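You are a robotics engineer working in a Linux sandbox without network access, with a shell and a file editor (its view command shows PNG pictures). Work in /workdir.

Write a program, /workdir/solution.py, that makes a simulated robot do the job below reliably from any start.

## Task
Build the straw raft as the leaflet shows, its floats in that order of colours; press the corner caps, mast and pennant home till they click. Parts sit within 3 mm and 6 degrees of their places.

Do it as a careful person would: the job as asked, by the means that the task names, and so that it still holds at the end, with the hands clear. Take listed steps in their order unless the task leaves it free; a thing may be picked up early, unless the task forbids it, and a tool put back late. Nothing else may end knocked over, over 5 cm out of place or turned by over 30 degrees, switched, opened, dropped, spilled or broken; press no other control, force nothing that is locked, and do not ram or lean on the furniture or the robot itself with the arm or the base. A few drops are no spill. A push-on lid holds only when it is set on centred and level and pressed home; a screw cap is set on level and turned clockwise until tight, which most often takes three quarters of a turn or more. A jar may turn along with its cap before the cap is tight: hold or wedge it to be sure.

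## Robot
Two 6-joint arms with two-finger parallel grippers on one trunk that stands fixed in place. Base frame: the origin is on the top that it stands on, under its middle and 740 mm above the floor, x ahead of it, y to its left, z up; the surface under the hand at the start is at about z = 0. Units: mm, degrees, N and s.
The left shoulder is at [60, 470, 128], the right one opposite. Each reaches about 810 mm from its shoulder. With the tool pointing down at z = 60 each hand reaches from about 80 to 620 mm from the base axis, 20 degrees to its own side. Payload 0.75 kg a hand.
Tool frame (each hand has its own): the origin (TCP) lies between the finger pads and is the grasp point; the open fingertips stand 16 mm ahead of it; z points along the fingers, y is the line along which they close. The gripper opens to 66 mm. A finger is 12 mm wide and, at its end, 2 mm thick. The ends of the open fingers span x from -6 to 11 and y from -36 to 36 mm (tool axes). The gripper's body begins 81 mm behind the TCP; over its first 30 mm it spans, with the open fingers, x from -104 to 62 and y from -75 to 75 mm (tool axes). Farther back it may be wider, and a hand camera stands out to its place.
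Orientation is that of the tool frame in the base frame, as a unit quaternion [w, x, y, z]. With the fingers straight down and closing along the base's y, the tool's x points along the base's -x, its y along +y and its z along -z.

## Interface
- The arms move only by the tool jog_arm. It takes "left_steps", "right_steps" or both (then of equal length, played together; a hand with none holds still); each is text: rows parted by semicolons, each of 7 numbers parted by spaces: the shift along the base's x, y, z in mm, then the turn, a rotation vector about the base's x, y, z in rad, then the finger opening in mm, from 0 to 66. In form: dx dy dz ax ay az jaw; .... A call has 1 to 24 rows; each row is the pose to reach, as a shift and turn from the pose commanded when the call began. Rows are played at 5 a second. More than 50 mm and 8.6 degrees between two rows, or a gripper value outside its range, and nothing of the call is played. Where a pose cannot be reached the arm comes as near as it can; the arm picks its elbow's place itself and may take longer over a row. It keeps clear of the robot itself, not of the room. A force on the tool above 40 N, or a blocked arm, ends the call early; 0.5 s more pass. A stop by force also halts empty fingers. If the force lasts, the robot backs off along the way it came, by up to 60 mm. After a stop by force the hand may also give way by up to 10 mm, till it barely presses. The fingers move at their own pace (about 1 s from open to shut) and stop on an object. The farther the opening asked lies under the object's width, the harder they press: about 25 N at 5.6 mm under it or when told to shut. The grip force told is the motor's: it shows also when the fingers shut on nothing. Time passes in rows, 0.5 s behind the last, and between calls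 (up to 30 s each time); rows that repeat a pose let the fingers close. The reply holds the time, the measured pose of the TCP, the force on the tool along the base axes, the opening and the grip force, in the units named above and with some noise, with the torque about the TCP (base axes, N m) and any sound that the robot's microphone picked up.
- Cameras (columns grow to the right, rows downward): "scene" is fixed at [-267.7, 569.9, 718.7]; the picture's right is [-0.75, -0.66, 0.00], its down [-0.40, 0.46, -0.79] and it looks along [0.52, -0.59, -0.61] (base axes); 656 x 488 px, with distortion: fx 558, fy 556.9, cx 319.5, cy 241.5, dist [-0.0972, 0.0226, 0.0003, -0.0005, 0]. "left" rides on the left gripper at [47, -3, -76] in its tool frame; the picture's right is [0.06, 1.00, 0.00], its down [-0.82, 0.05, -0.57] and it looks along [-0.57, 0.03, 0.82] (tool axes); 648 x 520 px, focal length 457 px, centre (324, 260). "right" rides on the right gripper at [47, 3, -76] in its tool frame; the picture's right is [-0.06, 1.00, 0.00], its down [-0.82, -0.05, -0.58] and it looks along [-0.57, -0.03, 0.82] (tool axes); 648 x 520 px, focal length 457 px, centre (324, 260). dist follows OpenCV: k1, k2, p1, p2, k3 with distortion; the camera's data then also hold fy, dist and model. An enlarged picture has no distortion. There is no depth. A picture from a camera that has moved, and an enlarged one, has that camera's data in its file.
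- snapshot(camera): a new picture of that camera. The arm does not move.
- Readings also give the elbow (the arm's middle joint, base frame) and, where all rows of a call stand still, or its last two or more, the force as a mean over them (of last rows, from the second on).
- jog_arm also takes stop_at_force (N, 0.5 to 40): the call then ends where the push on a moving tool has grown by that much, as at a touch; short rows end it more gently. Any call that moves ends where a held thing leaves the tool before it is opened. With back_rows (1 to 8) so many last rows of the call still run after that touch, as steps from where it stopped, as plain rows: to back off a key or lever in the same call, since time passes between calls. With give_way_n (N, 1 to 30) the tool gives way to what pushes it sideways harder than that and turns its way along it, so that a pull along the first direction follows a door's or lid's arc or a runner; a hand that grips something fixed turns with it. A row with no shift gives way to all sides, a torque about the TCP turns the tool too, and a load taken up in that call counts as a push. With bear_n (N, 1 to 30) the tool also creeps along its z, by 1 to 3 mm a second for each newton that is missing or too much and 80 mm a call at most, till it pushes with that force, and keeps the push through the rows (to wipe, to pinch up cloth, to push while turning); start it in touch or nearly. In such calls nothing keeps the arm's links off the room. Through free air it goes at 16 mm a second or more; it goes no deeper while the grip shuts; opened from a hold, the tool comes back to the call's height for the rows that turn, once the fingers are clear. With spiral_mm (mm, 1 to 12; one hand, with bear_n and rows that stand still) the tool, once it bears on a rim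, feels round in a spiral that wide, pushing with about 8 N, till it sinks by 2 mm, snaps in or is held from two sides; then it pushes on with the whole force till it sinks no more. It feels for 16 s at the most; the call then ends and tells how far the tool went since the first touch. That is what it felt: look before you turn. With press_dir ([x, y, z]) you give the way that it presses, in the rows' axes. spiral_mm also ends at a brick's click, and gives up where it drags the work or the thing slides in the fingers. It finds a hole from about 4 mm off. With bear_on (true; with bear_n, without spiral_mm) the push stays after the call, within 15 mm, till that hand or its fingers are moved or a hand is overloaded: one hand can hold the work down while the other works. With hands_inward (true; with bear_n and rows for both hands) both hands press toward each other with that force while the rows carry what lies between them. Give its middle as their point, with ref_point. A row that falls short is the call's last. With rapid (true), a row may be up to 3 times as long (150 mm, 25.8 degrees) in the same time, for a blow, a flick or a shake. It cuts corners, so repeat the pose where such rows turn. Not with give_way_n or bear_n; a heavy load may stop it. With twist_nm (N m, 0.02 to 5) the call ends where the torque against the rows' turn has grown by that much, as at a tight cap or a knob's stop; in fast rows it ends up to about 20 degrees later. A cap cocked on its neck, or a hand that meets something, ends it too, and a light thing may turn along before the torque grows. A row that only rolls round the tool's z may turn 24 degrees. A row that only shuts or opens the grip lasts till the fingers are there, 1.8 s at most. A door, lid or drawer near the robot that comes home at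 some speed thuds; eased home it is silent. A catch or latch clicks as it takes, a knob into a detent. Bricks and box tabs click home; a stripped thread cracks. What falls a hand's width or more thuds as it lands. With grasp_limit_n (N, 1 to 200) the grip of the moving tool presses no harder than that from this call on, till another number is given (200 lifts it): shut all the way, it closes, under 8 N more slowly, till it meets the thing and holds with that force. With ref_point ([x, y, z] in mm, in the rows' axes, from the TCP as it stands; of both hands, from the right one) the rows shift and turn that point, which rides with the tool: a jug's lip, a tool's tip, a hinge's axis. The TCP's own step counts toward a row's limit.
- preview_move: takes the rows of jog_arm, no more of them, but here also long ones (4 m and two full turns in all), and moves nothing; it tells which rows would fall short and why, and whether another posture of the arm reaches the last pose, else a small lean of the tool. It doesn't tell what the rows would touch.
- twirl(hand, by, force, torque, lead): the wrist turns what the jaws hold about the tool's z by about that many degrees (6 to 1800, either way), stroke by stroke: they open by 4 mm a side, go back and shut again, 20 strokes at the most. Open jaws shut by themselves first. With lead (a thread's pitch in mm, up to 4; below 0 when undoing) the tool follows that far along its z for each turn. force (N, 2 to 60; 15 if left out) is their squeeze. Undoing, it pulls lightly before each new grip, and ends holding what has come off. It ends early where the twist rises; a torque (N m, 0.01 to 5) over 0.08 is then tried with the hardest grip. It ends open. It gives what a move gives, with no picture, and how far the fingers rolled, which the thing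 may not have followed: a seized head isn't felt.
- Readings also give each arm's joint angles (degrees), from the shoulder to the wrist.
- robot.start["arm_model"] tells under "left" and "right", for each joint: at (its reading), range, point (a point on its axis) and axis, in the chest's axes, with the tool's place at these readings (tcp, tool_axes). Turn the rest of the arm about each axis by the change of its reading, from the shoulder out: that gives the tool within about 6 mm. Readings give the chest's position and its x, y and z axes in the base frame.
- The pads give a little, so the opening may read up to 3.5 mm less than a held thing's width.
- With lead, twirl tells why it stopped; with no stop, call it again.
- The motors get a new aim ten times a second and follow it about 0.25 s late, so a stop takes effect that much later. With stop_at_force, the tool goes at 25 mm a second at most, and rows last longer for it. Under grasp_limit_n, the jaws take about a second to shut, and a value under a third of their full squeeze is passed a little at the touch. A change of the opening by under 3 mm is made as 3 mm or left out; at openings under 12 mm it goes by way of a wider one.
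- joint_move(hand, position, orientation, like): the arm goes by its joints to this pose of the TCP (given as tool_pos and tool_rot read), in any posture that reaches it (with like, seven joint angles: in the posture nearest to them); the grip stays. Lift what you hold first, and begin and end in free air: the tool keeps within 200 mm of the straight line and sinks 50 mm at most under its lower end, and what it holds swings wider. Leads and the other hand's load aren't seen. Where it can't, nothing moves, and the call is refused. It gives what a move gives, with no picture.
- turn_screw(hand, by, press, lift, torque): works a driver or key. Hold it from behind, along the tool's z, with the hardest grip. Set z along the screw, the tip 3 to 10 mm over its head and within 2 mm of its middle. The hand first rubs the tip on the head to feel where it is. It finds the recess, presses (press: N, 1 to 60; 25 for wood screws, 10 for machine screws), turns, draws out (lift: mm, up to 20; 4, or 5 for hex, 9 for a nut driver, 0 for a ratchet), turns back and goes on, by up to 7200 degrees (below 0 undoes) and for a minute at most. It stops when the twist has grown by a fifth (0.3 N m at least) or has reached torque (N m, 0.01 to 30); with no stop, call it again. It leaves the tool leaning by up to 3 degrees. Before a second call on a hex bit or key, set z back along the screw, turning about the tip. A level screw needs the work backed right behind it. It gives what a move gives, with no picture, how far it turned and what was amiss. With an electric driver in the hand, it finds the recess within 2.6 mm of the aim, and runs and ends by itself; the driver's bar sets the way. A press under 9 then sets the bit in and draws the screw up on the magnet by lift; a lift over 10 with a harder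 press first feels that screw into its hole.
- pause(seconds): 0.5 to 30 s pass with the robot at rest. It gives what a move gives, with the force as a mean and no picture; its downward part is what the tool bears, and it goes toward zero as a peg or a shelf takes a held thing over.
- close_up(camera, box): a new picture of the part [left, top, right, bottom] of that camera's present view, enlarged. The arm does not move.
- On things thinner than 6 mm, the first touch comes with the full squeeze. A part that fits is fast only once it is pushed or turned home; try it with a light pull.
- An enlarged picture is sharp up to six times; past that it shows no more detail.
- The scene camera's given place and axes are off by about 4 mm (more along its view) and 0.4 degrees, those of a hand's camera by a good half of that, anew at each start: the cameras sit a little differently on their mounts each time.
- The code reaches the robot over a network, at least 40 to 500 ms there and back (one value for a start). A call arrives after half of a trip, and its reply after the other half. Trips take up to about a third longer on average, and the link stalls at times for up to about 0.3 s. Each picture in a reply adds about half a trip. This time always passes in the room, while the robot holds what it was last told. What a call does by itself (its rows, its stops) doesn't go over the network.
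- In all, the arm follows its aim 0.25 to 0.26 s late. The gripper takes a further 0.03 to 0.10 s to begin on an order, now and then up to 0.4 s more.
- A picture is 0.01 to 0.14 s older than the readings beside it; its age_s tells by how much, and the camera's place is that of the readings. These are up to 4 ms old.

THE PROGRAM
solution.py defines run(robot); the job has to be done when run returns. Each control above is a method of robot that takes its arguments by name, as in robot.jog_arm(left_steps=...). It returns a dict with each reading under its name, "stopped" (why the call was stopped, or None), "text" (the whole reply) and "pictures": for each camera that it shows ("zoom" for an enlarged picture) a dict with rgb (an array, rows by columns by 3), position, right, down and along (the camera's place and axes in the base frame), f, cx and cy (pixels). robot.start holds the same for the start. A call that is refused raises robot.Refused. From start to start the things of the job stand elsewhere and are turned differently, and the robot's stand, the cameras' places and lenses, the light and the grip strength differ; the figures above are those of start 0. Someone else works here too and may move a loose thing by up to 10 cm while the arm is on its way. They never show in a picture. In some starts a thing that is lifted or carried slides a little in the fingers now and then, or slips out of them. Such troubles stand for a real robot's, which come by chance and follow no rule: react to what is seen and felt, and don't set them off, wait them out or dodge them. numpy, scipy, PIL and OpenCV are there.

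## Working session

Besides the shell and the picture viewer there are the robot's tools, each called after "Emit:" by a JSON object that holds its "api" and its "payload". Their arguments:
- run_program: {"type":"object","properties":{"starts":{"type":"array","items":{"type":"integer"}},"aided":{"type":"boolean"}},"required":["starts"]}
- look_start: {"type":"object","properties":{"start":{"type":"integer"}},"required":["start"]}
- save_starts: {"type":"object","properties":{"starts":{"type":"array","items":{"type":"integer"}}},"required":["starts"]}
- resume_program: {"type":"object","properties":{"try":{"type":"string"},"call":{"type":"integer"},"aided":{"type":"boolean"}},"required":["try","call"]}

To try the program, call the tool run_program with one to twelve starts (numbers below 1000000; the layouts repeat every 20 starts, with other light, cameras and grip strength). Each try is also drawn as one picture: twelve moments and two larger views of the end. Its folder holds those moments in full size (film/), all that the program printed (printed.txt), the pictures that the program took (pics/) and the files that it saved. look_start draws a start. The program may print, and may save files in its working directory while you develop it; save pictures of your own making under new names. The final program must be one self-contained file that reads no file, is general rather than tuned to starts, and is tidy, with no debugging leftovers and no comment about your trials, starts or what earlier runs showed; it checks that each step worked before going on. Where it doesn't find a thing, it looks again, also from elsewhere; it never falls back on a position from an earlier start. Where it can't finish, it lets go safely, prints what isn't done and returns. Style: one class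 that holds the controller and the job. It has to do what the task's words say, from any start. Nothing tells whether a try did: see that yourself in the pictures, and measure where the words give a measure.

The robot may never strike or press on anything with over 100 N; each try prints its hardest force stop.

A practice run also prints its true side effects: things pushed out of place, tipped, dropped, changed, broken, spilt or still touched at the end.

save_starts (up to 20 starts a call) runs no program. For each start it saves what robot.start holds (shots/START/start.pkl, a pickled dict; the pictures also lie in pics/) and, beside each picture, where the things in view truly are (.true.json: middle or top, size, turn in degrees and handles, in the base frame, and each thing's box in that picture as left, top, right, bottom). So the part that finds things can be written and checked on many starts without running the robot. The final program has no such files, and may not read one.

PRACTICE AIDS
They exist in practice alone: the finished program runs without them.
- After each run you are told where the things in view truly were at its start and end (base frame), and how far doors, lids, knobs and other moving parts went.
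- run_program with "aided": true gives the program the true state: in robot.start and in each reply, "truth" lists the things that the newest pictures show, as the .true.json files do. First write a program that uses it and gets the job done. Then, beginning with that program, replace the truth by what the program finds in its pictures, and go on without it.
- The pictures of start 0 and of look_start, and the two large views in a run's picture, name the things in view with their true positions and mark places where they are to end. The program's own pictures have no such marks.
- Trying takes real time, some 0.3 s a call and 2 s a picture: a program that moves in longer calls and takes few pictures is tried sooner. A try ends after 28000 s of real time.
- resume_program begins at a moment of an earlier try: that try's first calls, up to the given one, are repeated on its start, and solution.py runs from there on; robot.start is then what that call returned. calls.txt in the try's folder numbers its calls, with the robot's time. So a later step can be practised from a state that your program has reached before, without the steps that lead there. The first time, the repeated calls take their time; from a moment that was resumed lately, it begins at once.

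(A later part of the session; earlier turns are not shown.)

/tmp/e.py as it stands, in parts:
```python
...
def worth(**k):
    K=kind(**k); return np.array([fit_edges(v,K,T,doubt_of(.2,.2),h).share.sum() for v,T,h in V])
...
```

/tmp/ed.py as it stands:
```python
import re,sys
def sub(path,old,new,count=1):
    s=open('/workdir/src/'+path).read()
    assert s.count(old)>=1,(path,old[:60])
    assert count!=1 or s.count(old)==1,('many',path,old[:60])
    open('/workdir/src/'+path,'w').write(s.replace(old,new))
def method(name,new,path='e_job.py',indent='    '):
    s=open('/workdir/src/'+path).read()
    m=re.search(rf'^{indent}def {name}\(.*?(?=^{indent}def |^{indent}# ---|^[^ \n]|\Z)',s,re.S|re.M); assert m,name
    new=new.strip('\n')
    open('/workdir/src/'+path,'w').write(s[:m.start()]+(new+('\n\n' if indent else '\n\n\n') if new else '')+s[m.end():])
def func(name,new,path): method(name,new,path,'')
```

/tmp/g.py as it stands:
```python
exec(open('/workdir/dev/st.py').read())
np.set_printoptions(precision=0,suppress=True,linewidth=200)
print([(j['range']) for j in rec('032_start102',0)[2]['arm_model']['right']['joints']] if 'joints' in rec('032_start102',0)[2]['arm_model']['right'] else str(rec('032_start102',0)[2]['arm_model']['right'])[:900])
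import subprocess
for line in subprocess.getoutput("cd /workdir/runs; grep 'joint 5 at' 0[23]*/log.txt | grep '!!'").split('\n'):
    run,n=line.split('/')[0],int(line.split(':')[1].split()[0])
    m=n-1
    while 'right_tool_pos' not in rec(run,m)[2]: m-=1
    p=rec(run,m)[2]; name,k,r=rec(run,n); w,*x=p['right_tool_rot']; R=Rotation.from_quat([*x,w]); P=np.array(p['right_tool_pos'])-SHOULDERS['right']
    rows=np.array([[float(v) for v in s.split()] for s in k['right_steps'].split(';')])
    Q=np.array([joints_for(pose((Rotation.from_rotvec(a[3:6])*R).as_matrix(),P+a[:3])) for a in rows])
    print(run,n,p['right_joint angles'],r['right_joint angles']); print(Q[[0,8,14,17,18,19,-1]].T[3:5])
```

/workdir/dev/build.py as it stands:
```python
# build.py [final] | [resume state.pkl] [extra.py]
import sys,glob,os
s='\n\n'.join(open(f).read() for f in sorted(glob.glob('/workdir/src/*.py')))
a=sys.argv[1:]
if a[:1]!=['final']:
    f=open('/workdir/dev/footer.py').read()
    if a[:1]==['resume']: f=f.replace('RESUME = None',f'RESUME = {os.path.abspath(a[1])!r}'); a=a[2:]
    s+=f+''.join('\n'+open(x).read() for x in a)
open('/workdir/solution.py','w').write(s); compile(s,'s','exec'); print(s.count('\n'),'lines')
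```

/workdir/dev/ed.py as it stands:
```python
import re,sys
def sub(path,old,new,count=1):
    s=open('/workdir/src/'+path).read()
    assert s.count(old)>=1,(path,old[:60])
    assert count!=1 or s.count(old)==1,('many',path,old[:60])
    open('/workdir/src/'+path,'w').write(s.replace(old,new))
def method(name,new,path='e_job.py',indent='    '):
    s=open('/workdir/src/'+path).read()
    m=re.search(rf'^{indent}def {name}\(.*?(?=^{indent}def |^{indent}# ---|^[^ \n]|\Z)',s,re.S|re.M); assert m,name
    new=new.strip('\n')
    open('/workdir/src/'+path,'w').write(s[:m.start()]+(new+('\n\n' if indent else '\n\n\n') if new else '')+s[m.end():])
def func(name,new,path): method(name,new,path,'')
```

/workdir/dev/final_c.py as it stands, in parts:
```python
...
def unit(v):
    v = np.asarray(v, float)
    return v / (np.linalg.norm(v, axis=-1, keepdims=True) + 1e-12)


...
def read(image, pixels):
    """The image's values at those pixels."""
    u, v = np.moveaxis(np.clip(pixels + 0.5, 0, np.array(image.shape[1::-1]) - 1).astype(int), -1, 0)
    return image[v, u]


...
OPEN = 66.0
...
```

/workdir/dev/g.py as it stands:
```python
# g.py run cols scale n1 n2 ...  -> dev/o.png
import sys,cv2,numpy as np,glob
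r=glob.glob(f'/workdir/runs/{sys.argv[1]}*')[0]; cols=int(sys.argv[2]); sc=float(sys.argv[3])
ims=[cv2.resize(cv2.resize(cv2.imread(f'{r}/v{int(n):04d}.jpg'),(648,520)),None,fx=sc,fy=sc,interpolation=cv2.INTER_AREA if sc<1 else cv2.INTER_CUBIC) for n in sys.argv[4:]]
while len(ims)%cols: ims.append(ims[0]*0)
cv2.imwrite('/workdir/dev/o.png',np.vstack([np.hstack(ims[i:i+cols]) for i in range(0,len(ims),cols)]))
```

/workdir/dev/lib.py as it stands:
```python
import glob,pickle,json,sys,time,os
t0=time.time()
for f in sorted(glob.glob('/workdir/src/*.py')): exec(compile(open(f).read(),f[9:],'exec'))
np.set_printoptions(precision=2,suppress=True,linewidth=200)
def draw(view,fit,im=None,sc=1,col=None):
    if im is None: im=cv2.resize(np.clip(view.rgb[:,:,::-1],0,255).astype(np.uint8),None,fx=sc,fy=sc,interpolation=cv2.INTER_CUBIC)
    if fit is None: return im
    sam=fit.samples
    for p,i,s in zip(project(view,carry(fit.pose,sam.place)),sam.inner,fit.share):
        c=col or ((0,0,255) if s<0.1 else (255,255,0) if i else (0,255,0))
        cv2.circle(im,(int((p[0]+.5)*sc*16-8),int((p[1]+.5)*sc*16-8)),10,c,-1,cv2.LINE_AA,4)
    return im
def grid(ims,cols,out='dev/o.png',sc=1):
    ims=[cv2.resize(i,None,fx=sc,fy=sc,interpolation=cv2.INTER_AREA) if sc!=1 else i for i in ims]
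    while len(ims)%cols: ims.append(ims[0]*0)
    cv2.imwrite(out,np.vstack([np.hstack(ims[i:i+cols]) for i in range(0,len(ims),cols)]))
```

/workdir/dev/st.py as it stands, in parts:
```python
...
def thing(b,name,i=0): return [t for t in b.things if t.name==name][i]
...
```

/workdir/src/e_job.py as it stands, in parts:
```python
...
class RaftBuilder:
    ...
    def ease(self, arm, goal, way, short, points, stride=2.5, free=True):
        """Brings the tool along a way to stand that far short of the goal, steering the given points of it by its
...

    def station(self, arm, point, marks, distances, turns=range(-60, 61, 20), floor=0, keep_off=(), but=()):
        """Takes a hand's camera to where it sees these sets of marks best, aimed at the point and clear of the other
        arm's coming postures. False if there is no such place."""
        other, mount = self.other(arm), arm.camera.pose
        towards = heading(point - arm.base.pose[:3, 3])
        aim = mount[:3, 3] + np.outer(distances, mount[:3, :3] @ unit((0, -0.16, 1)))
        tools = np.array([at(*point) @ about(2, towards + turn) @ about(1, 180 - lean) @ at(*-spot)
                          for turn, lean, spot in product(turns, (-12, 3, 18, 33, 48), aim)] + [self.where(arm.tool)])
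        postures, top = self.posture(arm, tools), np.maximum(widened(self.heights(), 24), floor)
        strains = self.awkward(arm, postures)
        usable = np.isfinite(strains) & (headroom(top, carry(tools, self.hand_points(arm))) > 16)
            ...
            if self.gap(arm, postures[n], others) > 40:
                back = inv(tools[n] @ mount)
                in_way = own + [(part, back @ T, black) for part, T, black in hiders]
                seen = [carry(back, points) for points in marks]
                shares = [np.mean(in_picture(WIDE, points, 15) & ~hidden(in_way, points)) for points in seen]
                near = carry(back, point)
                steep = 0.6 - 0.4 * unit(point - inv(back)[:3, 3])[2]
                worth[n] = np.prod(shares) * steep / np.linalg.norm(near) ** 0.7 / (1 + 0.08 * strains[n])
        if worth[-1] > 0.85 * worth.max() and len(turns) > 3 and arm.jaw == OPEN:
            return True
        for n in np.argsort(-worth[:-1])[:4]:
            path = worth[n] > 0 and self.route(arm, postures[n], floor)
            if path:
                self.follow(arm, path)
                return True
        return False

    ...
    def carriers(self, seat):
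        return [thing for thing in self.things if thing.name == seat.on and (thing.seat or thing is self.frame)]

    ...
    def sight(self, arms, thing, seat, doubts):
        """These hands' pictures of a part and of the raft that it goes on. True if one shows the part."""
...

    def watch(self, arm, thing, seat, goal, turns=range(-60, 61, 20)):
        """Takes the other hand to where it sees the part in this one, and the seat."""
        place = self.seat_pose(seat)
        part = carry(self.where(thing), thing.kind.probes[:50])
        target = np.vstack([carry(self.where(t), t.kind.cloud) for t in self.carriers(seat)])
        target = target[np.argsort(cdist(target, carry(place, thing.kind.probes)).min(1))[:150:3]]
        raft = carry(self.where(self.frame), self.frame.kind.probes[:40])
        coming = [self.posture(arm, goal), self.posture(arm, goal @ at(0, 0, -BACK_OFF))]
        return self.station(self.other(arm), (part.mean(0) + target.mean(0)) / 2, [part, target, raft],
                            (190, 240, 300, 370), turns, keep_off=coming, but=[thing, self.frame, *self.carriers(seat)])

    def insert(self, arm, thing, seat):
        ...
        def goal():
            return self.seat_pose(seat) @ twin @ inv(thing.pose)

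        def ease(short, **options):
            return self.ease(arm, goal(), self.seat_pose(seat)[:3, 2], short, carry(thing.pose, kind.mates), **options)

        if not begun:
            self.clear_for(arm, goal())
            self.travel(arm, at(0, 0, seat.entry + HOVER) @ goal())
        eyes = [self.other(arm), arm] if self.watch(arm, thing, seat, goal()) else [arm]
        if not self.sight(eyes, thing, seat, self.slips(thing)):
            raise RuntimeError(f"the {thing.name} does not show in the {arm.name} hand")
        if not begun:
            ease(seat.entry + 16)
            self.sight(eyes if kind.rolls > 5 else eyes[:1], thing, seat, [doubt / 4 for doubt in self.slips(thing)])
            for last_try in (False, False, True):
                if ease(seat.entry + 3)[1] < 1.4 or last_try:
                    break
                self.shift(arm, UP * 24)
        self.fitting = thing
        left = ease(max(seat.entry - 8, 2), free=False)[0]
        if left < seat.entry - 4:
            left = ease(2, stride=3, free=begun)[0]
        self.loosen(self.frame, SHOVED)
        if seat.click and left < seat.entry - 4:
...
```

```bash
cd /workdir; awk '$1>=300 && $1<=500' runs/037_start156/log.txt | grep -v "see .* \(frame\|float\|deck\|cap\)" | cut -c1-200 | head -70; grep -n "def bar_kind" -A16 src/c_kit.py
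```

```text
300   345    misfit yellow float [ 0.4 -0.2 -0. ] 0.2
300   345 insert<257 left yellow float   tcp[250   4  91] lean11 w66.0 f[-1  1 -5]
300   345 ADVANCE red float
301   348  travel<300 left   tcp[240 243  97] lean1 w66.0 f[ 6 -9 -1]
312   358    ease 0: 63/3.7 36/3.9s0.7 27/1.3 20/0.4 16/0.6 13/0.2 11/0.3 8/0.2 6/0.5 3/0.7 1/1.3
313   361 grasp<300 left red float k0   tcp[241 247  33] lean1 w11.1 f[ 2 -2  6]
316   365  travel<315 left   tcp[219  -5  69] lean2 w11.1 f[-4 15 -2]
317   367  station<316 right -> True  tcp[ 226 -185  162] lean34 w66.0 f[6 6 1]
325   373    ease 27: 36/4.0s0.6 36/1.9s0.7 34/1.7 29/1.4s0.8 29/0.8s0.6 28/0.5 26/0.6
331   378    ease 14: 25/0.6 23/0.1 22/0.3 20/0.5 16/0.9s0.8 14/0.5s0.7
336   383    ease 3: 14/0.5s0.7 12/0.9 10/1.1s0.7 7/0.9 4/0.9 3/0.7
336   383    ease 2: 3/0.7
339   387  let_go<336 left   tcp[222  -7  91] lean1 w66.0 f[ 3 -6 -4]
341   387    misfit red float [-0.2 -0.7 -0.7] 0.1
341   387 insert<315 left red float   tcp[222  -7  91] lean1 w66.0 f[ 3 -6 -4]
341   387 ADVANCE bar
342   393  park<341 left   tcp[231 399 260] lean31 w66.0 f[4 1 5]
343   398  travel<342 right   tcp[ 106 -203   69] lean27 w66.0 f[-4 -7 -1]
344   398    MISS r344 bar n157 m0.30
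344   398 grasp<341 right bar k0 -> ERR the bar is no longer where it was  tcp[ 106 -203   69] lean27 w66.0 f[-4 -7 -1]
344   398 SAID Trying again: the bar is no longer where it was.
344   398 ADVANCE bar
345   401 station<344 right -> True  tcp[  10 -218  308] lean12 w66.0 f[ 0  2 -6]
346   401   see r346 bar n309 m1.00 d[-0.1  0.  -0. ][ 0.1  0.  -0. ] sd0.3>[0.2 0.1 0.2][0.3 0.1 0. ]
346   401   see r346 ring n96 m0.59 d[-0.1  0.1  0.1][-0.1 -0.1  0. ] sd0.2>[0.1 0.1 0.2][0.5 0.4 0. ]
346   401   see r346 pennant n155 m0.68 d[ 1.1 -0.4  5.8][-4.  -8.7  1.1] sd2.8>[0.1 0.2 0.5][0.6 0.7 0.3]
346   401    see r346 bar n251 m0.86 d[-0.   0.4 -0.4][-0.1  0.1 -0.4] sd3.6>[0.3 0.3 0.8][0.9 0.6 0.3]
346   401 FOUND bar [   9.1 -210.6    9.4] x[ 1.   0.1 -0. ] z[ 0.  -0.4  0.9]
347   405 station<346 right -> True  tcp[  -8 -261  256] lean12 w66.0 f[-2  8  5]
348   405   see r348 bar n302 m0.98 d[ 0.1 -0.3 -0.2][-0.1  0.5 -0.3] sd0.8>[0.2 0.2 0.5][0.8 0.4 0.1]
348   405   see r348 ring n46 m0.78 d[-0.  0.  0.][-0. -0.  0.] sd0.2>[0.1 0.1 0.2][0.4 0.4 0. ]
348   405   see r348 pennant n43 m0.97 d[-0.   0.1  0.7][ 0.2 -0.3  0.2] sd0.5>[0.2 0.2 0.4][0.6 0.7 0.3]
349   408  travel<348 right   tcp[  10 -208   78] lean6 w66.0 f[-2  0  5]
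350   408    see r350 bar n219 m0.55 d[-0.8  1.8 -0.4][-0.7 -0.3  0.1] sd1.0>[0.2 0.1 0.2][0.9 0.2 0. ]
360   418    ease 0: 51/6.0 33/0.7 26/1.0 20/0.5 15/0.4 13/0.8 10/0.5 7/0.3 5/0.5 3/0.0 0/0.3
361   420 grasp<348 right bar k0   tcp[   8 -209   26] lean6 w6.5 f[ 1 -4  2]
363   421   see r363 bar n35 m0.53 d[ 0.5 -1.3  0.3][-2.8  0.5 -0.1] sd1.1>[0.2 0.1 1. ][1.  0.9 0.3]
365   431  travel<363 right   tcp[283  82  98] lean25 w6.5 f[0 2 4]
366   434  station<365 left -> True  tcp[292 181 233] lean3 w66.0 f[-6  8 -5]
367   434    see l367 bar n170 m0.64 d[-0.  -2.6 -0.6][20.5  0.1  0.3] sd4.2>[0.4 0.3 2. ][1.8 0.8 0.1]
368   434    see r368 bar n39 m0.63 d[ 0.1  0.5 -1.6][-0.8 -0.6 -0.1] sd2.0>[0.2 0.3 0.6][0.5 0.4 0.1]
370   437    ease 35: 41/4.9s21.5 36/4.7s21.9 35/3.0s21.9
371   437    see l371 bar n238 m0.58 d[ 0.1 -0.4 -0.1][ 1.6  0.1 -0.1] sd0.9>[0.2 0.1 0.8][0.8 0.4 0.1]
383   449    ease 22: 35/2.9s23.4 33/2.0 30/0.9 31/1.0 29/0.7 30/0.6 31/1.3s0.8 30/0.6s0.9 29/0.4s1.3 25/0.4 25/1.2 23/1.1 22/1.6
393   458    ease 22: 46/4.7 42/4.5s0.7 34/2.9 33/0.9 31/0.4 29/0.1 28/1.3 26/1.3 24/1.6 21/1.3
398   463    ease 22: 44/0.5 47/0.9 49/4.1s1.2 45/0.9 44/1.1
414   477    ease 11: 44/1.1 38/3.5 32/3.2 28/2.4 26/2.5s0.8 24/1.5s0.9 22/1.5s1.0 22/1.8s1.2 21/1.7s1.4 21/1.9s1.7F10 21/2.5s2.2F10 13/2.1s1.7 13/1.9s1.9F8 13/1.6s2.0F10 12/1.6s2.4F12 12/1.9s2.7F13 1
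420   483    ease 2: 12/2.4s2.9F13 12/3.5s3.5F15 12/3.9s3.9F15 12/4.4s4.2F17 11/4.1s4.7F18 10/4.2s4.9F18 10/4.5s5.3F18
421   484 insert<363 right bar -> ERR the bar caught 10 mm above its seat  tcp[286  69  78] lean51 w6.5 f[ 0  2 -7]
421   484 SAID Trying again: the bar caught 10 mm above its seat.
421   484 ADVANCE bar
422   488  travel<421 right   tcp[275 212  50] lean48 w6.5 f[1 3 4]
423   488    see r423 bar n47 m0.51 d[0.1 1.1 5. ][-2.  -0.1 -0.7] sd4.1>[0.1 0.5 1.1][0.4 0.6 0.4]
431   495    ease 0: 25/5.9s1.3 18/4.9 12/2.1 12/1.6 12/1.4 12/0.6F9 13/1.3F11 14/1.8F14 15/1.6F14
434   500  let_go<431 right   tcp[284 169  44] lean45 w65.7 f[ 6 15 -4]
435   500    see r435 bar n197 m0.96 d[ -1.5   0.9 -11.4][-0.   1.8  0. ] sd1.6>[0.1 0.4 0.6][0.4 0.3 0.2]
435   500 set_down<421 right bar   tcp[284 169  44] lean45 w65.7 f[ 6 15 -4]
435   500 ADVANCE bar
437   508  park<435 right   tcp[ 228 -398  270] lean28 w65.7 f[4 1 4]
438   512  travel<437 left   tcp[281 232  91] lean3 w66.0 f[ 5 -8  0]
439   512    see l439 bar n158 m0.93 d[ 0.2 -1.6 -1.5][ 0.3 -1.2  0.9] sd1.1>[0.4 0.1 0.7][0.6 0.3 0.1]
450   522    ease 0: 63/4.5s1.7 37/1.5 27/0.9 21/1.1 16/0.5 14/0.1 11/0.3 9/0.1 6/0.3 4/0.3 1/0.3 -1/0.2
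451   524 grasp<435 left bar k0   tcp[285 231  26] lean2 w16.8 f[-2  1  4]
453   525   see l453 bar n149 m1.00 d[-1.4 -0.1 -1.4][0.2 0.  0.1] sd1.3>[0.3 0.1 0.4][0.4 0.2 0. ]
454   528  travel<453 left   tcp[286  91  93] lean1 w16.8 f[-7 11 -2]
455   532  station<454 right -> True  tcp[211 -85 253] lean16 w65.7 f[-2 -8 -4]
456   532    see r456 bar n221 m1.00 d[-0.4  0.1 -0.6][-0.2 -0.1  0.1] sd1.1>[0.2 0.4 0.4][0.5 0.3 0.3]
457   532    see l457 bar n149 m1.00 d[ 0.2 -0.   0.3][ 0.1  0.1 -0. ] sd0.5>[0.2 0.  0.3][0.3 0.1 0. ]
466   540    ease 35: 47/6.6 47/3.3s1.1 45/1.9 44/1.4 43/0.5 43/1.2 40/0.3 38/0.1 37/0.2 35/0.3
467   540    see r467 bar n220 m0.99 d[ 0.1 -0.1  0.3][-0.1  0.   0.1] sd0.6>[0.2 0.3 0.3][0.4 0.2 0.2]
96:def bar_kind():
97-    bar = joined(box((-98, 98), (-9, 9), (0, 8)), turned([(4, 1), (4, 19), (3, 20)]),
98-                 *[moved(at(x, 0, 0), bore(4.5, 8)) for x in (-87, 87)])
99-    grips = [grip(18, (x, 0, 4), lean, lowest=2.0, cost=(x / 25) ** 2) for x in range(-60, 61, 15)
100-             for lean in range(-50, 51, 10)]
101-    grips += [grip(8, (0, 0, 14), lean, spin, lowest=10, cost=4) for spin in range(0, 180, 15)
102-              for lean in range(-60, 61, 15)]
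103-    rests = [np.eye(4), at(0, 0, 1) @ about(0, 25), at(0, 0, 9) @ about(0, 90)]
104-    return kind_of([(bar, "green")], rests=rests, twins=HALF_TURNS, grips=grips, mates=[(-87, 0, 0), (87, 0, 0)],
105-                   enough=30, rolls=1.5)
106-
107-
108-def deck_kind():
109-    deck = joined(box((-103, 103), (-23, 23), (0, 6)), moved(at(-45, 0, 0), turned([(8.5, 1), (8.5, 20.5), (7, 22)])),
110-                  moved(at(25, 0, 0), turned([(9, 1), (9, 22)])), moved(at(25, 0, 0), bore(5.5, 22)),
111-                  *[moved(at(x, 0, 0), bore(4.5, 6)) for x in (-91, 91)])
112-    grips = [grip(46, (x, 0, 3), lean, spin, lowest=1.2, cost=(x / 20) ** 2) for x in range(-45, 46, 15)
```

```bash
cd /workdir; sed -n 803,809p runs/036_start156/calls.txt | cut -c1-100; cp -r src dev/src_c; python3 dev/build.py resume runs/037_start156/s0909.pkl
```

```text
803 931.4 s jog_arm
804 931.6 s snapshot
805 932.0 s snapshot
806 935.1 s jog_arm
807 935.3 s snapshot
808 936.4 s jog_arm
809 937.3 s jog_arm
2072 lines
```

Emit:
{"api": "resume_program", "payload": {"try": "036_start156", "call": 805}}

```text
start 156: the program ran to its end; ended at 1081 s after 148 calls; force stops 0; side effects: none; picture: runs/038_start156/film.png
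truly, at the start (base frame, mm): red float middle [195.0, 250.0, 23.0], turned -90.0 degrees; yellow float middle [281.0, 250.0, 23.0], turned -90.0 degrees; blue float middle [152.0, 250.0, 23.0], turned -90.0 degrees; blue float middle [324.0, 250.0, 23.0], turned -90.0 degrees; yellow float middle [367.0, 250.0, 23.0], turned -90.0 degrees; red float middle [238.0, 250.0, 23.0], turned -90.0 degrees; green clamp bar middle [285.0, -155.0, 27.0], turned -90.0 degrees; green clamp bar middle [60.0, -198.0, 15.0], turned -86.0 degrees; brown deck middle [285.0, -268.0, 28.0], turned 0.0 degrees; orange life ring middle [152.0, -160.0, 15.0], turned -90.0 degrees; striped sail middle [335.0, -330.0, 54.0], turned 0.0 degrees; black corner cap middle [93.0, 4.0, 9.0], turned 51.0 degrees; black corner cap middle [101.0, -62.0, 9.0], turned 150.0 degrees; black corner cap middle [59.0, -135.0, 9.0], turned 45.0 degrees; black corner cap middle [133.0, 81.0, 18.0], turned 120.0 degrees; purple mast middle [240.0, -335.0, 84.0], turned -90.0 degrees
truly, at the end (base frame, mm): red float middle [344.0, 0.0, 23.0], turned -90.0 degrees; yellow float middle [318.0, 0.0, 23.0], turned -90.0 degrees; blue float middle [292.0, 0.0, 23.0], turned 90.0 degrees; blue float middle [266.0, 0.0, 23.0], turned -90.0 degrees; yellow float middle [240.0, 0.0, 23.0], turned -90.0 degrees; red float middle [214.0, 0.0, 23.0], turned -90.0 degrees; green clamp bar middle [279.0, -92.0, 40.0], turned -90.0 degrees; green clamp bar middle [278.0, 90.0, 40.0], turned 90.0 degrees; brown deck middle [278.0, -2.0, 49.0], turned -90.0 degrees; orange life ring middle [278.0, 43.0, 49.0], turned -97.0 degrees; striped sail middle [278.0, -26.0, 125.0], turned 92.0 degrees; black corner cap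 middle [192.0, 91.0, 47.0], turned -5.0 degrees; black corner cap middle [192.0, -91.0, 47.0], turned -136.0 degrees; black corner cap middle [366.0, -91.0, 47.0], turned 22.0 degrees; black corner cap middle [366.0, 91.0, 47.0], turned 83.0 degrees; purple mast middle [278.0, -27.0, 119.0], turned 145.0 degrees
947 the sail caught 113 mm above its seat. | 986 the sail sits 0.6 mm and 5 degrees off. | 1055 The parts measure up to 1.7 mm and 2.2 degrees from their places. | 1057 The raft is built. | cpu 10
```

```bash
cd /workdir; grep -v "see .* \(frame\|float\|cap\|bar\|deck\)" runs/038_start156/log.txt | cut -c1-200 | head -48
```

```text
909   932 ADVANCE sail
910   935  travel<909 right   tcp[ 327 -324  164] lean20 w66.0 f[6 7 3]
911   935    see r911 sail n190 m0.76 d[-0.4  0.2 -0.1][-0.  -0.2 -0.2] sd1.1>[0.4 0.1 0.6][0.1 0.4 0.1]
922   946    ease 0: 63/0.9 46/0.6s0.7 32/0.4 23/0.5 18/0.4 15/0.4 13/1.2 9/0.5 7/0.6 5/0.6 2/0.7 0/0.6
923   948 grasp<909 right sail k0   tcp[ 349 -330  106] lean20 w12.8 f[-4 -1  3]
925   949   see r925 sail n139 m0.78 d[-0.1  0.3 -0.5][ 0.1 -0.5  1.9] sd1.9>[0.5 0.1 0.4][0.1 0.3 0.1]
926   954  travel<925 right   tcp[291 -14 315] lean19 w12.6 f[ -8 -13 -10]
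926   954  station<926 left -> True  tcp[253 232 216] lean34 w66.0 f[0 0 0]
927   954    see l927 mast n143 m0.96 d[-0.9  1.8  0.7][-0.7 -0.9 -0. ] sd1.4>[0.9 0.7 0.3][0.5 0.6 0. ]
927   954    see l927 sail n136 m0.77 d[ 1.3 -0.6  0.5][-0.1 -0.4 -0.1] sd1.7>[1.  0.1 0.3][0.2 1.  0.2]
928   954    see r928 sail n134 m0.77 d[-0.1  0.2  0.1][ 0.  -0.2 -0. ] sd0.9>[0.3 0.1 0.2][0.1 0.3 0.1]
929   956    ease 130: 139/15.1s2.2 139/3.4F8
930   956    see l930 mast n143 m0.95 d[-0.1  0.1  0.1][ 0.  -0.1 -0. ] sd0.9>[0.9 0.7 0.3][0.5 0.6 0. ]
930   956    see l930 sail n139 m0.83 d[-0.8  0.5  0. ][ 0.2  0.4 -0.3] sd0.9>[0.6 0.1 0.2][0.1 0.6 0.2]
931   956    see r931 sail n133 m0.70 d[ 0.3 -0.1 -0.1][-0.1 -0.3  0.3] sd0.6>[0.3 0.1 0.2][0.1 0.3 0.1]
940   964    ease 117: 139/2.0F8 137/1.2F8 134/0.3F8 131/0.9F8 128/0.4F8 126/0.4F8 124/0.4F7 120/0.4F7 118/0.7 116/0.5
946   970    ease 106: 116/0.5 114/0.6F8 114/0.2F8 113/0.4F9 113/0.8s0.8F11 113/0.2s1.0F11 113/0.6s1.2F12
947   971 insert<925 right sail -> ERR the sail caught 113 mm above its seat  tcp[286 -33 310] lean22 w12.6 f[ -7 -11  -8]
947   971 SAID Trying again: the sail caught 113 mm above its seat.
947   971 ADVANCE sail
948   973  travel<947 right   tcp[287 -31 327] lean22 w12.6 f[ -5 -11  -9]
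948   973  station<948 left -> True  tcp[253 233 216] lean34 w66.0 f[-1  0 -1]
949   973    see l949 mast n143 m0.97 d[-0.2 -0.2  0. ][ 0.1 -0.  -0. ] sd0.9>[0.9 0.7 0.4][0.5 0.6 0. ]
949   973    see l949 sail n131 m0.87 d[ 0.6 -0.3  0.5][-0.1 -0.2  0.1] sd1.7>[1.  0.1 0.2][0.2 1.  0.2]
950   973    see r950 sail n136 m0.69 d[-0.1  0.  -0.2][-0.1 -0.3  0.4] sd0.9>[0.3 0.1 0.2][0.1 0.3 0.1]
956   979    ease 130: 151/0.5 147/2.9 139/1.4F8 135/1.0s0.9F9 133/0.6s0.7F8 131/0.9s0.8F8 128/0.4s0.8F8
957   979    see l957 mast n143 m0.97 d[-0. -0. -0.][-0.  0.  0.] sd0.9>[0.9 0.7 0.4][0.5 0.6 0. ]
957   979    see l957 sail n146 m0.79 d[ 0.5 -0.3 -0.1][-0.4 -0.8 -0.3] sd0.9>[0.6 0.1 0.1][0.1 0.6 0.2]
958   979    see r958 sail n137 m0.67 d[-0.3  0.2  0. ][0.2 0.3 0.3] sd0.5>[0.3 0.1 0.2][0.1 0.3 0.1]
963   984    ease 117: 128/1.3s1.3F8 124/3.3F7 122/0.7 121/0.2F8 118/0.5F8 115/0.2
967   988    ease 106: 115/0.2 113/0.8 112/0.2F8 109/0.2 106/0.1F8
981  1000    ease 2: 106/0.1F8 81/2.2 57/2.3 40/1.8 30/2.2 26/1.1 22/0.6s0.6 18/0.6s0.8 15/0.7s0.7 13/1.3s1.0 9/1.3s1.0 7/0.5s1.1 5/0.4s1.2 3/0.5s1.2 1/0.8s1.4
984  1005  let_go<981 right   tcp[282 -55 233] lean25 w66.0 f[ 1  1 -4]
985  1005    see l985 mast n57 m0.81 d[-0.   0.3 -0.2][-0.2 -0.1 -0. ] sd0.9>[0.9 0.7 0.4][0.5 0.6 0. ]
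985  1005    see l985 sail n223 m0.53 d[-0.7 -0.2 -1.4][-0.9 -1.2  3.6] sd1.7>[1.5 0.1 0.5][0.2 0.9 0.2]
986  1005    MISS r986 frame n147 m0.32
986  1005    see r986 mast n41 m0.76 d[ 1.5 -1.4  0.6][ 0.9  1.  -0. ] sd0.9>[0.2 0.3 0.3][0.2 0.2 0. ]
986  1005    see r986 sail n173 m0.59 d[-0.1  0.4  0.2][ 0.2 -1.2 -0.2] sd1.4>[0.3 0.1 0.2][0.1 0.3 0.1]
986  1005    misfit sail [-0.3 -0.  -0.5] 4.9
986  1005 insert<947 right sail -> ERR the sail sits 0.6 mm and 5 degrees off  tcp[282 -55 233] lean25 w66.0 f[ 1  1 -4]
986  1005 SAID Trying again: the sail sits 0.6 mm and 5 degrees off.
986  1005 ADVANCE sail
986  1005   misfit sail [-0.3 -0.  -0.5] 4.9
987  1007   travel<986 right   tcp[282 -59 221] lean30 w66.0 f[ 6 10  4]
988  1007     see r988 sail n161 m0.67 d[0.1 0.2 0.2][ 0.2 -0.5  0. ] sd1.1>[0.5 0.1 0.5][0.1 0.4 0.1]
1002  1020     ease 0: 53/2.6 51/2.9s0.8 32/2.5 27/0.9 20/0.5 18/1.6 15/2.2 13/2.2 12/0.5 11/0.5 9/0.6 6/0.9 5/0.8 2/0.4 -2/0.8
1003  1022  grasp<986 right sail k0   tcp[284 -30 174] lean30 w12.7 f[-1 -2  3]
1004  1022    MISS r1004 frame n126 m0.41
```

```bash
cd /workdir; python3 - <<'E'
exec(open('dev/ed.py').read())
sub('e_job.py','''    def station(self, arm, point, marks, distances, turns=range(-60, 61, 20), floor=0, keep_off=(), but=()):
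        """Takes a hand's camera to where it sees these sets of marks best, aimed at the point and clear of the other
        arm's coming postures. False if there is no such place."""''',
'''    def station(self, arm, point, marks, distances, turns=range(-60, 61, 20), floor=0, keep_off=(), but=(),
                across=False):
        """Takes a hand's camera to where it sees these sets of marks best, aimed at the point and clear of the other
        arm's coming postures; if so asked, to look across its present line of sight. False if there is no place."""''')
sub('e_job.py','''        if worth[-1] > 0.85 * worth.max() and len(turns) > 3 and arm.jaw == OPEN:
''','''        if across:
            sides = unit((tools @ mount)[:, :2, 3] - point[:2])
            worth *= 1 - (sides @ sides[-1]) ** 2
        if worth[-1] > 0.85 * worth.max() and len(turns) > 3 and arm.jaw == OPEN:
''')
sub('e_job.py','''    def watch(self, arm, thing, seat, goal, turns=range(-60, 61, 20)):''','''    def watch(self, arm, thing, seat, goal, across=False):''')
sub('e_job.py','''                            (190, 240, 300, 370), turns, keep_off=coming, but=[thing, self.frame, *self.carriers(seat)])''',
'''                            (190, 240, 300, 370), keep_off=coming, but=[thing, self.frame, *self.carriers(seat)],
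                            across=across)''')
sub('e_job.py','''            ease(seat.entry + 16)
''','''            ease(seat.entry + 16)
            if thing.name == "sail" or thing.tries > 1:     # one picture tells little along its line of sight
                self.watch(arm, thing, seat, goal(), across=True)
''')
E
grep -n "watch(" src/*.py dev/*.py; python3 dev/build.py resume runs/037_start156/s0909.pkl
```

```text
src/e_job.py:796:    def watch(self, arm, thing, seat, goal, across=False):
src/e_job.py:824:        eyes = [self.other(arm), arm] if self.watch(arm, thing, seat, goal()) else [arm]
src/e_job.py:830:                self.watch(arm, thing, seat, goal(), across=True)
dev/drop.py:17:def watch(s, arm, *a, **k):
dev/drop.py:18:    fall(s, arm, 'hover'); return _watch(s, arm, *a, **k)
dev/fake.py:100:    def watch(s,*a,**k):
dev/fake.py:101:        r=super().watch(*a,**k)
dev/final_a.py:1639:    def watch(self, arm, thing, seat, goal, turns=range(-60, 61, 20)):
dev/final_a.py:1666:        eyes = [self.other(arm), arm] if self.watch(arm, thing, seat, goal()) else [arm]
dev/final_b.py:1641:    def watch(self, arm, thing, seat, goal, turns=range(-60, 61, 20)):
dev/final_b.py:1668:        eyes = [self.other(arm), arm] if self.watch(arm, thing, seat, goal()) else [arm]
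dev/final_c.py:1655:    def watch(self, arm, thing, seat, goal, turns=range(-60, 61, 20)):
dev/final_c.py:1682:        eyes = [self.other(arm), arm] if self.watch(arm, thing, seat, goal()) else [arm]
2079 lines
```

Emit:
{"api": "resume_program", "payload": {"try": "036_start156", "call": 805}}

```text
start 156: the program ran to its end; ended at 1046 s after 103 calls; force stops 0; side effects: none; picture: runs/039_start156/film.png
truly, at the start (base frame, mm): red float middle [195.0, 250.0, 23.0], turned -90.0 degrees; yellow float middle [281.0, 250.0, 23.0], turned -90.0 degrees; blue float middle [152.0, 250.0, 23.0], turned -90.0 degrees; blue float middle [324.0, 250.0, 23.0], turned -90.0 degrees; yellow float middle [367.0, 250.0, 23.0], turned -90.0 degrees; red float middle [238.0, 250.0, 23.0], turned -90.0 degrees; green clamp bar middle [285.0, -155.0, 27.0], turned -90.0 degrees; green clamp bar middle [60.0, -198.0, 15.0], turned -86.0 degrees; brown deck middle [285.0, -268.0, 28.0], turned 0.0 degrees; orange life ring middle [152.0, -160.0, 15.0], turned -90.0 degrees; striped sail middle [335.0, -330.0, 54.0], turned 0.0 degrees; black corner cap middle [93.0, 4.0, 9.0], turned 51.0 degrees; black corner cap middle [101.0, -62.0, 9.0], turned 150.0 degrees; black corner cap middle [59.0, -135.0, 9.0], turned 45.0 degrees; black corner cap middle [133.0, 81.0, 18.0], turned 120.0 degrees; purple mast middle [240.0, -335.0, 84.0], turned -90.0 degrees
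truly, at the end (base frame, mm): red float middle [344.0, -1.0, 23.0], turned -90.0 degrees; yellow float middle [318.0, 0.0, 23.0], turned -90.0 degrees; blue float middle [292.0, 0.0, 23.0], turned 90.0 degrees; blue float middle [266.0, 0.0, 23.0], turned -90.0 degrees; yellow float middle [240.0, 0.0, 23.0], turned -90.0 degrees; red float middle [214.0, 0.0, 23.0], turned -90.0 degrees; green clamp bar middle [279.0, -92.0, 40.0], turned -90.0 degrees; green clamp bar middle [278.0, 90.0, 40.0], turned 90.0 degrees; brown deck middle [278.0, -1.0, 49.0], turned -90.0 degrees; orange life ring middle [277.0, 43.0, 49.0], turned -97.0 degrees; striped sail middle [277.0, -26.0, 125.0], turned 92.0 degrees; black corner cap middle [192.0, 91.0, 47.0], turned -5.0 degrees; black corner cap middle [192.0, -91.0, 47.0], turned -136.0 degrees; black corner cap middle [366.0, -91.0, 47.0], turned 22.0 degrees; black corner cap middle [366.0, 91.0, 47.0], turned 83.0 degrees; purple mast middle [278.0, -26.0, 119.0], turned 145.0 degrees
1010 The parts measure up to 1.8 mm and 1.6 degrees from their places. | 1012 The raft is built. | cpu 9
```

```bash
cd /workdir; grep -v "see .* \(frame\|float\|cap\|bar\|deck\)" runs/039_start156/log.txt | cut -c1-200 | head -32; python3 dev/g.py 039 3 0.8 $(ls runs/039_start156/v*.jpg | sed 's/.*v0*//;s/.jpg//' | sed -n 3,8p); sed -n 90,125p dev/fake.py
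```

```text
909   932 ADVANCE sail
910   935  travel<909 right   tcp[ 327 -324  163] lean19 w66.0 f[7 6 2]
911   935    see r911 sail n193 m0.75 d[-0.2  0.1 -0.1][ 0.  -0.3 -0.1] sd1.1>[0.4 0.1 0.6][0.1 0.4 0.1]
922   946    ease 0: 62/1.1 46/1.2s0.7 32/0.2 23/0.6 18/0.1 16/0.4 13/0.4 10/0.1 8/0.3 5/0.4 3/0.5 0/0.5
923   948 grasp<909 right sail k0   tcp[ 349 -330  105] lean20 w12.7 f[0 2 5]
925   949   see r925 sail n138 m0.79 d[-0.8  0.3 -0.3][ 0.  -0.1  3.2] sd1.9>[0.5 0.1 0.4][0.1 0.3 0.1]
926   954  travel<925 right   tcp[290 -13 315] lean19 w12.6 f[ -6 -13  -9]
926   954  station<926 left -> True  tcp[254 233 216] lean34 w66.0 f[ 0 -1 -1]
927   954    see l927 mast n144 m0.94 d[-0.7  1.7  0.6][-0.6 -0.8 -0. ] sd1.4>[0.9 0.7 0.3][0.5 0.6 0. ]
927   954    see l927 sail n109 m0.79 d[ 0.4 -0.2  0.6][-0.  -0.1  0.2] sd1.7>[1.  0.2 0.3][0.2 0.9 0.3]
928   954    see r928 sail n140 m0.71 d[ 0.5 -0.  -0.1][ 0.  -0.2 -0.1] sd0.9>[0.3 0.1 0.2][0.1 0.3 0.1]
929   956    ease 130: 139/14.9s1.7 138/4.1F8
930   960  station<929 left -> True  tcp[153  93 393] lean17 w66.0 f[  1 -14  13]
931   960    see l931 mast n150 m0.93 d[ 0.9 -0.9  0.3][0.7 0.8 0. ] sd0.9>[0.3 0.1 0.4][0.1 0.2 0. ]
931   960    see l931 sail n331 m0.59 d[-0.4  0.2  0.1][0.1 0.4 0.4] sd0.9>[0.3 0.3 0.3][0.2 0.3 0.3]
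932   960    see r932 sail n140 m0.62 d[ 0.   0.  -0.1][-0.  -0.2 -0.1] sd0.4>[0.2 0.1 0.2][0.1 0.2 0.1]
939   967    ease 117: 138/6.5s0.8 131/3.6 130/3.2F9 129/2.2 128/0.6F8 126/0.5F8 122/0.7 117/0.8F9
944   971    ease 106: 117/0.8F9 115/1.2F8 112/0.9F7 111/0.3F7 107/0.3 104/0.6
958   984    ease 2: 104/0.6 79/0.4 55/1.3 38/1.9 30/1.2 24/0.7 20/0.6 17/0.4 12/0.9 11/0.8 9/0.2 7/0.3 4/0.2 3/0.5 -0/0.2
961   988  let_go<958 right   tcp[278 -47 232] lean22 w66.0 f[ 3  5 -2]
962   988    see l962 mast n54 m0.97 d[ 0.   0.1 -0. ][0. 0. 0.] sd0.4>[0.3 0.1 0.4][0.1 0.2 0. ]
962   988    see l962 sail n353 m0.83 d[-0.6  0.5  0.1][-0.8 -0.8  0.9] sd1.7>[0.5 0.5 0.9][0.3 0.3 0.2]
963   988    MISS r963 frame n162 m0.40
963   988    see r963 mast n41 m0.79 d[-0.3 -0.3 -0.1][ 0.1 -0.1 -0. ] sd0.5>[0.2 0.3 0.4][0.1 0.2 0. ]
963   988    see r963 sail n174 m0.66 d[ 0.2 -0.1 -0. ][ 0.2 -0.1 -0.2] sd1.0>[0.2 0.1 0.4][0.1 0.2 0.1]
963   988    misfit sail [0.4 0.2 0. ] 1.7
963   988 insert<925 right sail   tcp[278 -47 232] lean22 w66.0 f[ 3  5 -2]
963   988 ADVANCE pennant
964   992  travel<963 right   tcp[ 159 -254   96] lean12 w66.0 f[3 6 2]
965   992    see r965 pennant n123 m0.81 d[-0.1  0.5 -0.3][-1.7 -0.8  0.3] sd0.9>[0.3 0.1 0.6][0.3 0.4 0.2]
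975  1002    ease 0: 61/3.8s1.5 38/4.3 28/1.1 21/0.3 16/1.5 13/1.1 10/0.9 8/0.2 6/0.4 3/0.4 0/0.9
976  1004 grasp<963 right pennant k0   tcp[ 162 -242   36] lean10 w12.9 f[ 0 -3  1]
                s.put(t,inv(s.frame.pose)@s.seat_pose(seat),TINY,s.frame); t.seat=seat
    def swap_ends(s,*a): return False
    def press(s,*a): s.fitting.clicked=True
    def grasp(s,thing,move):
        s.robot.want=move.width-1; T=s.where(thing)@move.grip; arm=move.arm
        s.log+=f"\n {thing.name[:9]:9s} {arm.name[0]} lean{angle(T[:3,2],-UP):3.0f}"; s.marks=(time.process_time(),s.robot.t)
        if move.knack is not KNACKS[0] or move.width!=thing.kind.widths[0]: s.log+=f" ODD w{move.width} k{[k is move.knack for k in KNACKS].index(True)}"
        return super().grasp(thing,move)
    def set_down(s,arm,thing,place):
        s.log+=f" VIA {place[:3,3].round()} z{place[2,2]:.0f}"; super().set_down(arm,thing,place)
    def watch(s,*a,**k):
        r=super().watch(*a,**k)
        if not r: s.log+=' UNWATCHED'
        return r
    def insert(s,arm,thing,seat):
        s.cur=seat; s.said=False; super().insert(arm,thing,seat); s.log+=f" cpu{time.process_time()-s.marks[0]:.0f} t{s.robot.t-s.marks[1]:.0f}"
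    def let_go(s,arm,o=None):
        t=arm.held
        if t and getattr(s,'cur',None):
            c=min(s.carriers(s.cur),key=lambda c:0); D=s.doubt_between(c,t)
            sd=max(np.sqrt(np.linalg.eigvalsh(doubt_at(D,at(*m))[:2,:2] if t.name[-5:]!='float' else doubt_at(D,at(*m))[:2,:2]).max()) for m in t.kind.mates)
            s.log+=f" -> lean{angle(s.where(arm.tool)[:3,2],-UP):3.0f} sd{sd:.2f} q{arm.q.round().astype(int).tolist()}".replace(', ',','); cur,s.cur=s.cur,None
            super().let_go(arm,o); t.pose=at(0,0,-s.misfit(t,cur)[0][2])@t.pose; return
        super().let_go(arm,o)
_print=print; said=[]
def print(*a,**k):
    if a not in said and a[0]!='The raft is built.' and not a[0].startswith(('Not done','Stopped')): _print(*a,**k)
    said.append(a)
for n in map(int,sys.argv[1:]):
    said.clear(); t=time.time(); r=Fake(n); b=Test(r); b.n=n; b.log=''
    try: b.run(); os.environ.get('P') and pickle.dump({k:v for k,v in b.__dict__.items() if k!='robot'},open(f'/tmp/b{n}.pkl','wb'))
    finally: print(f'== {n}: cpu {time.time()-t:.0f} robot {r.t:.0f} calls {r.calls} pics {r.pics}',b.log if os.environ.get('L') else '; '.join(l.strip().split(' ->')[0] for l in b.log.split('\n') if 'VIA' in l or 'ODD' in l or 'UNW' in l),flush=True)
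```

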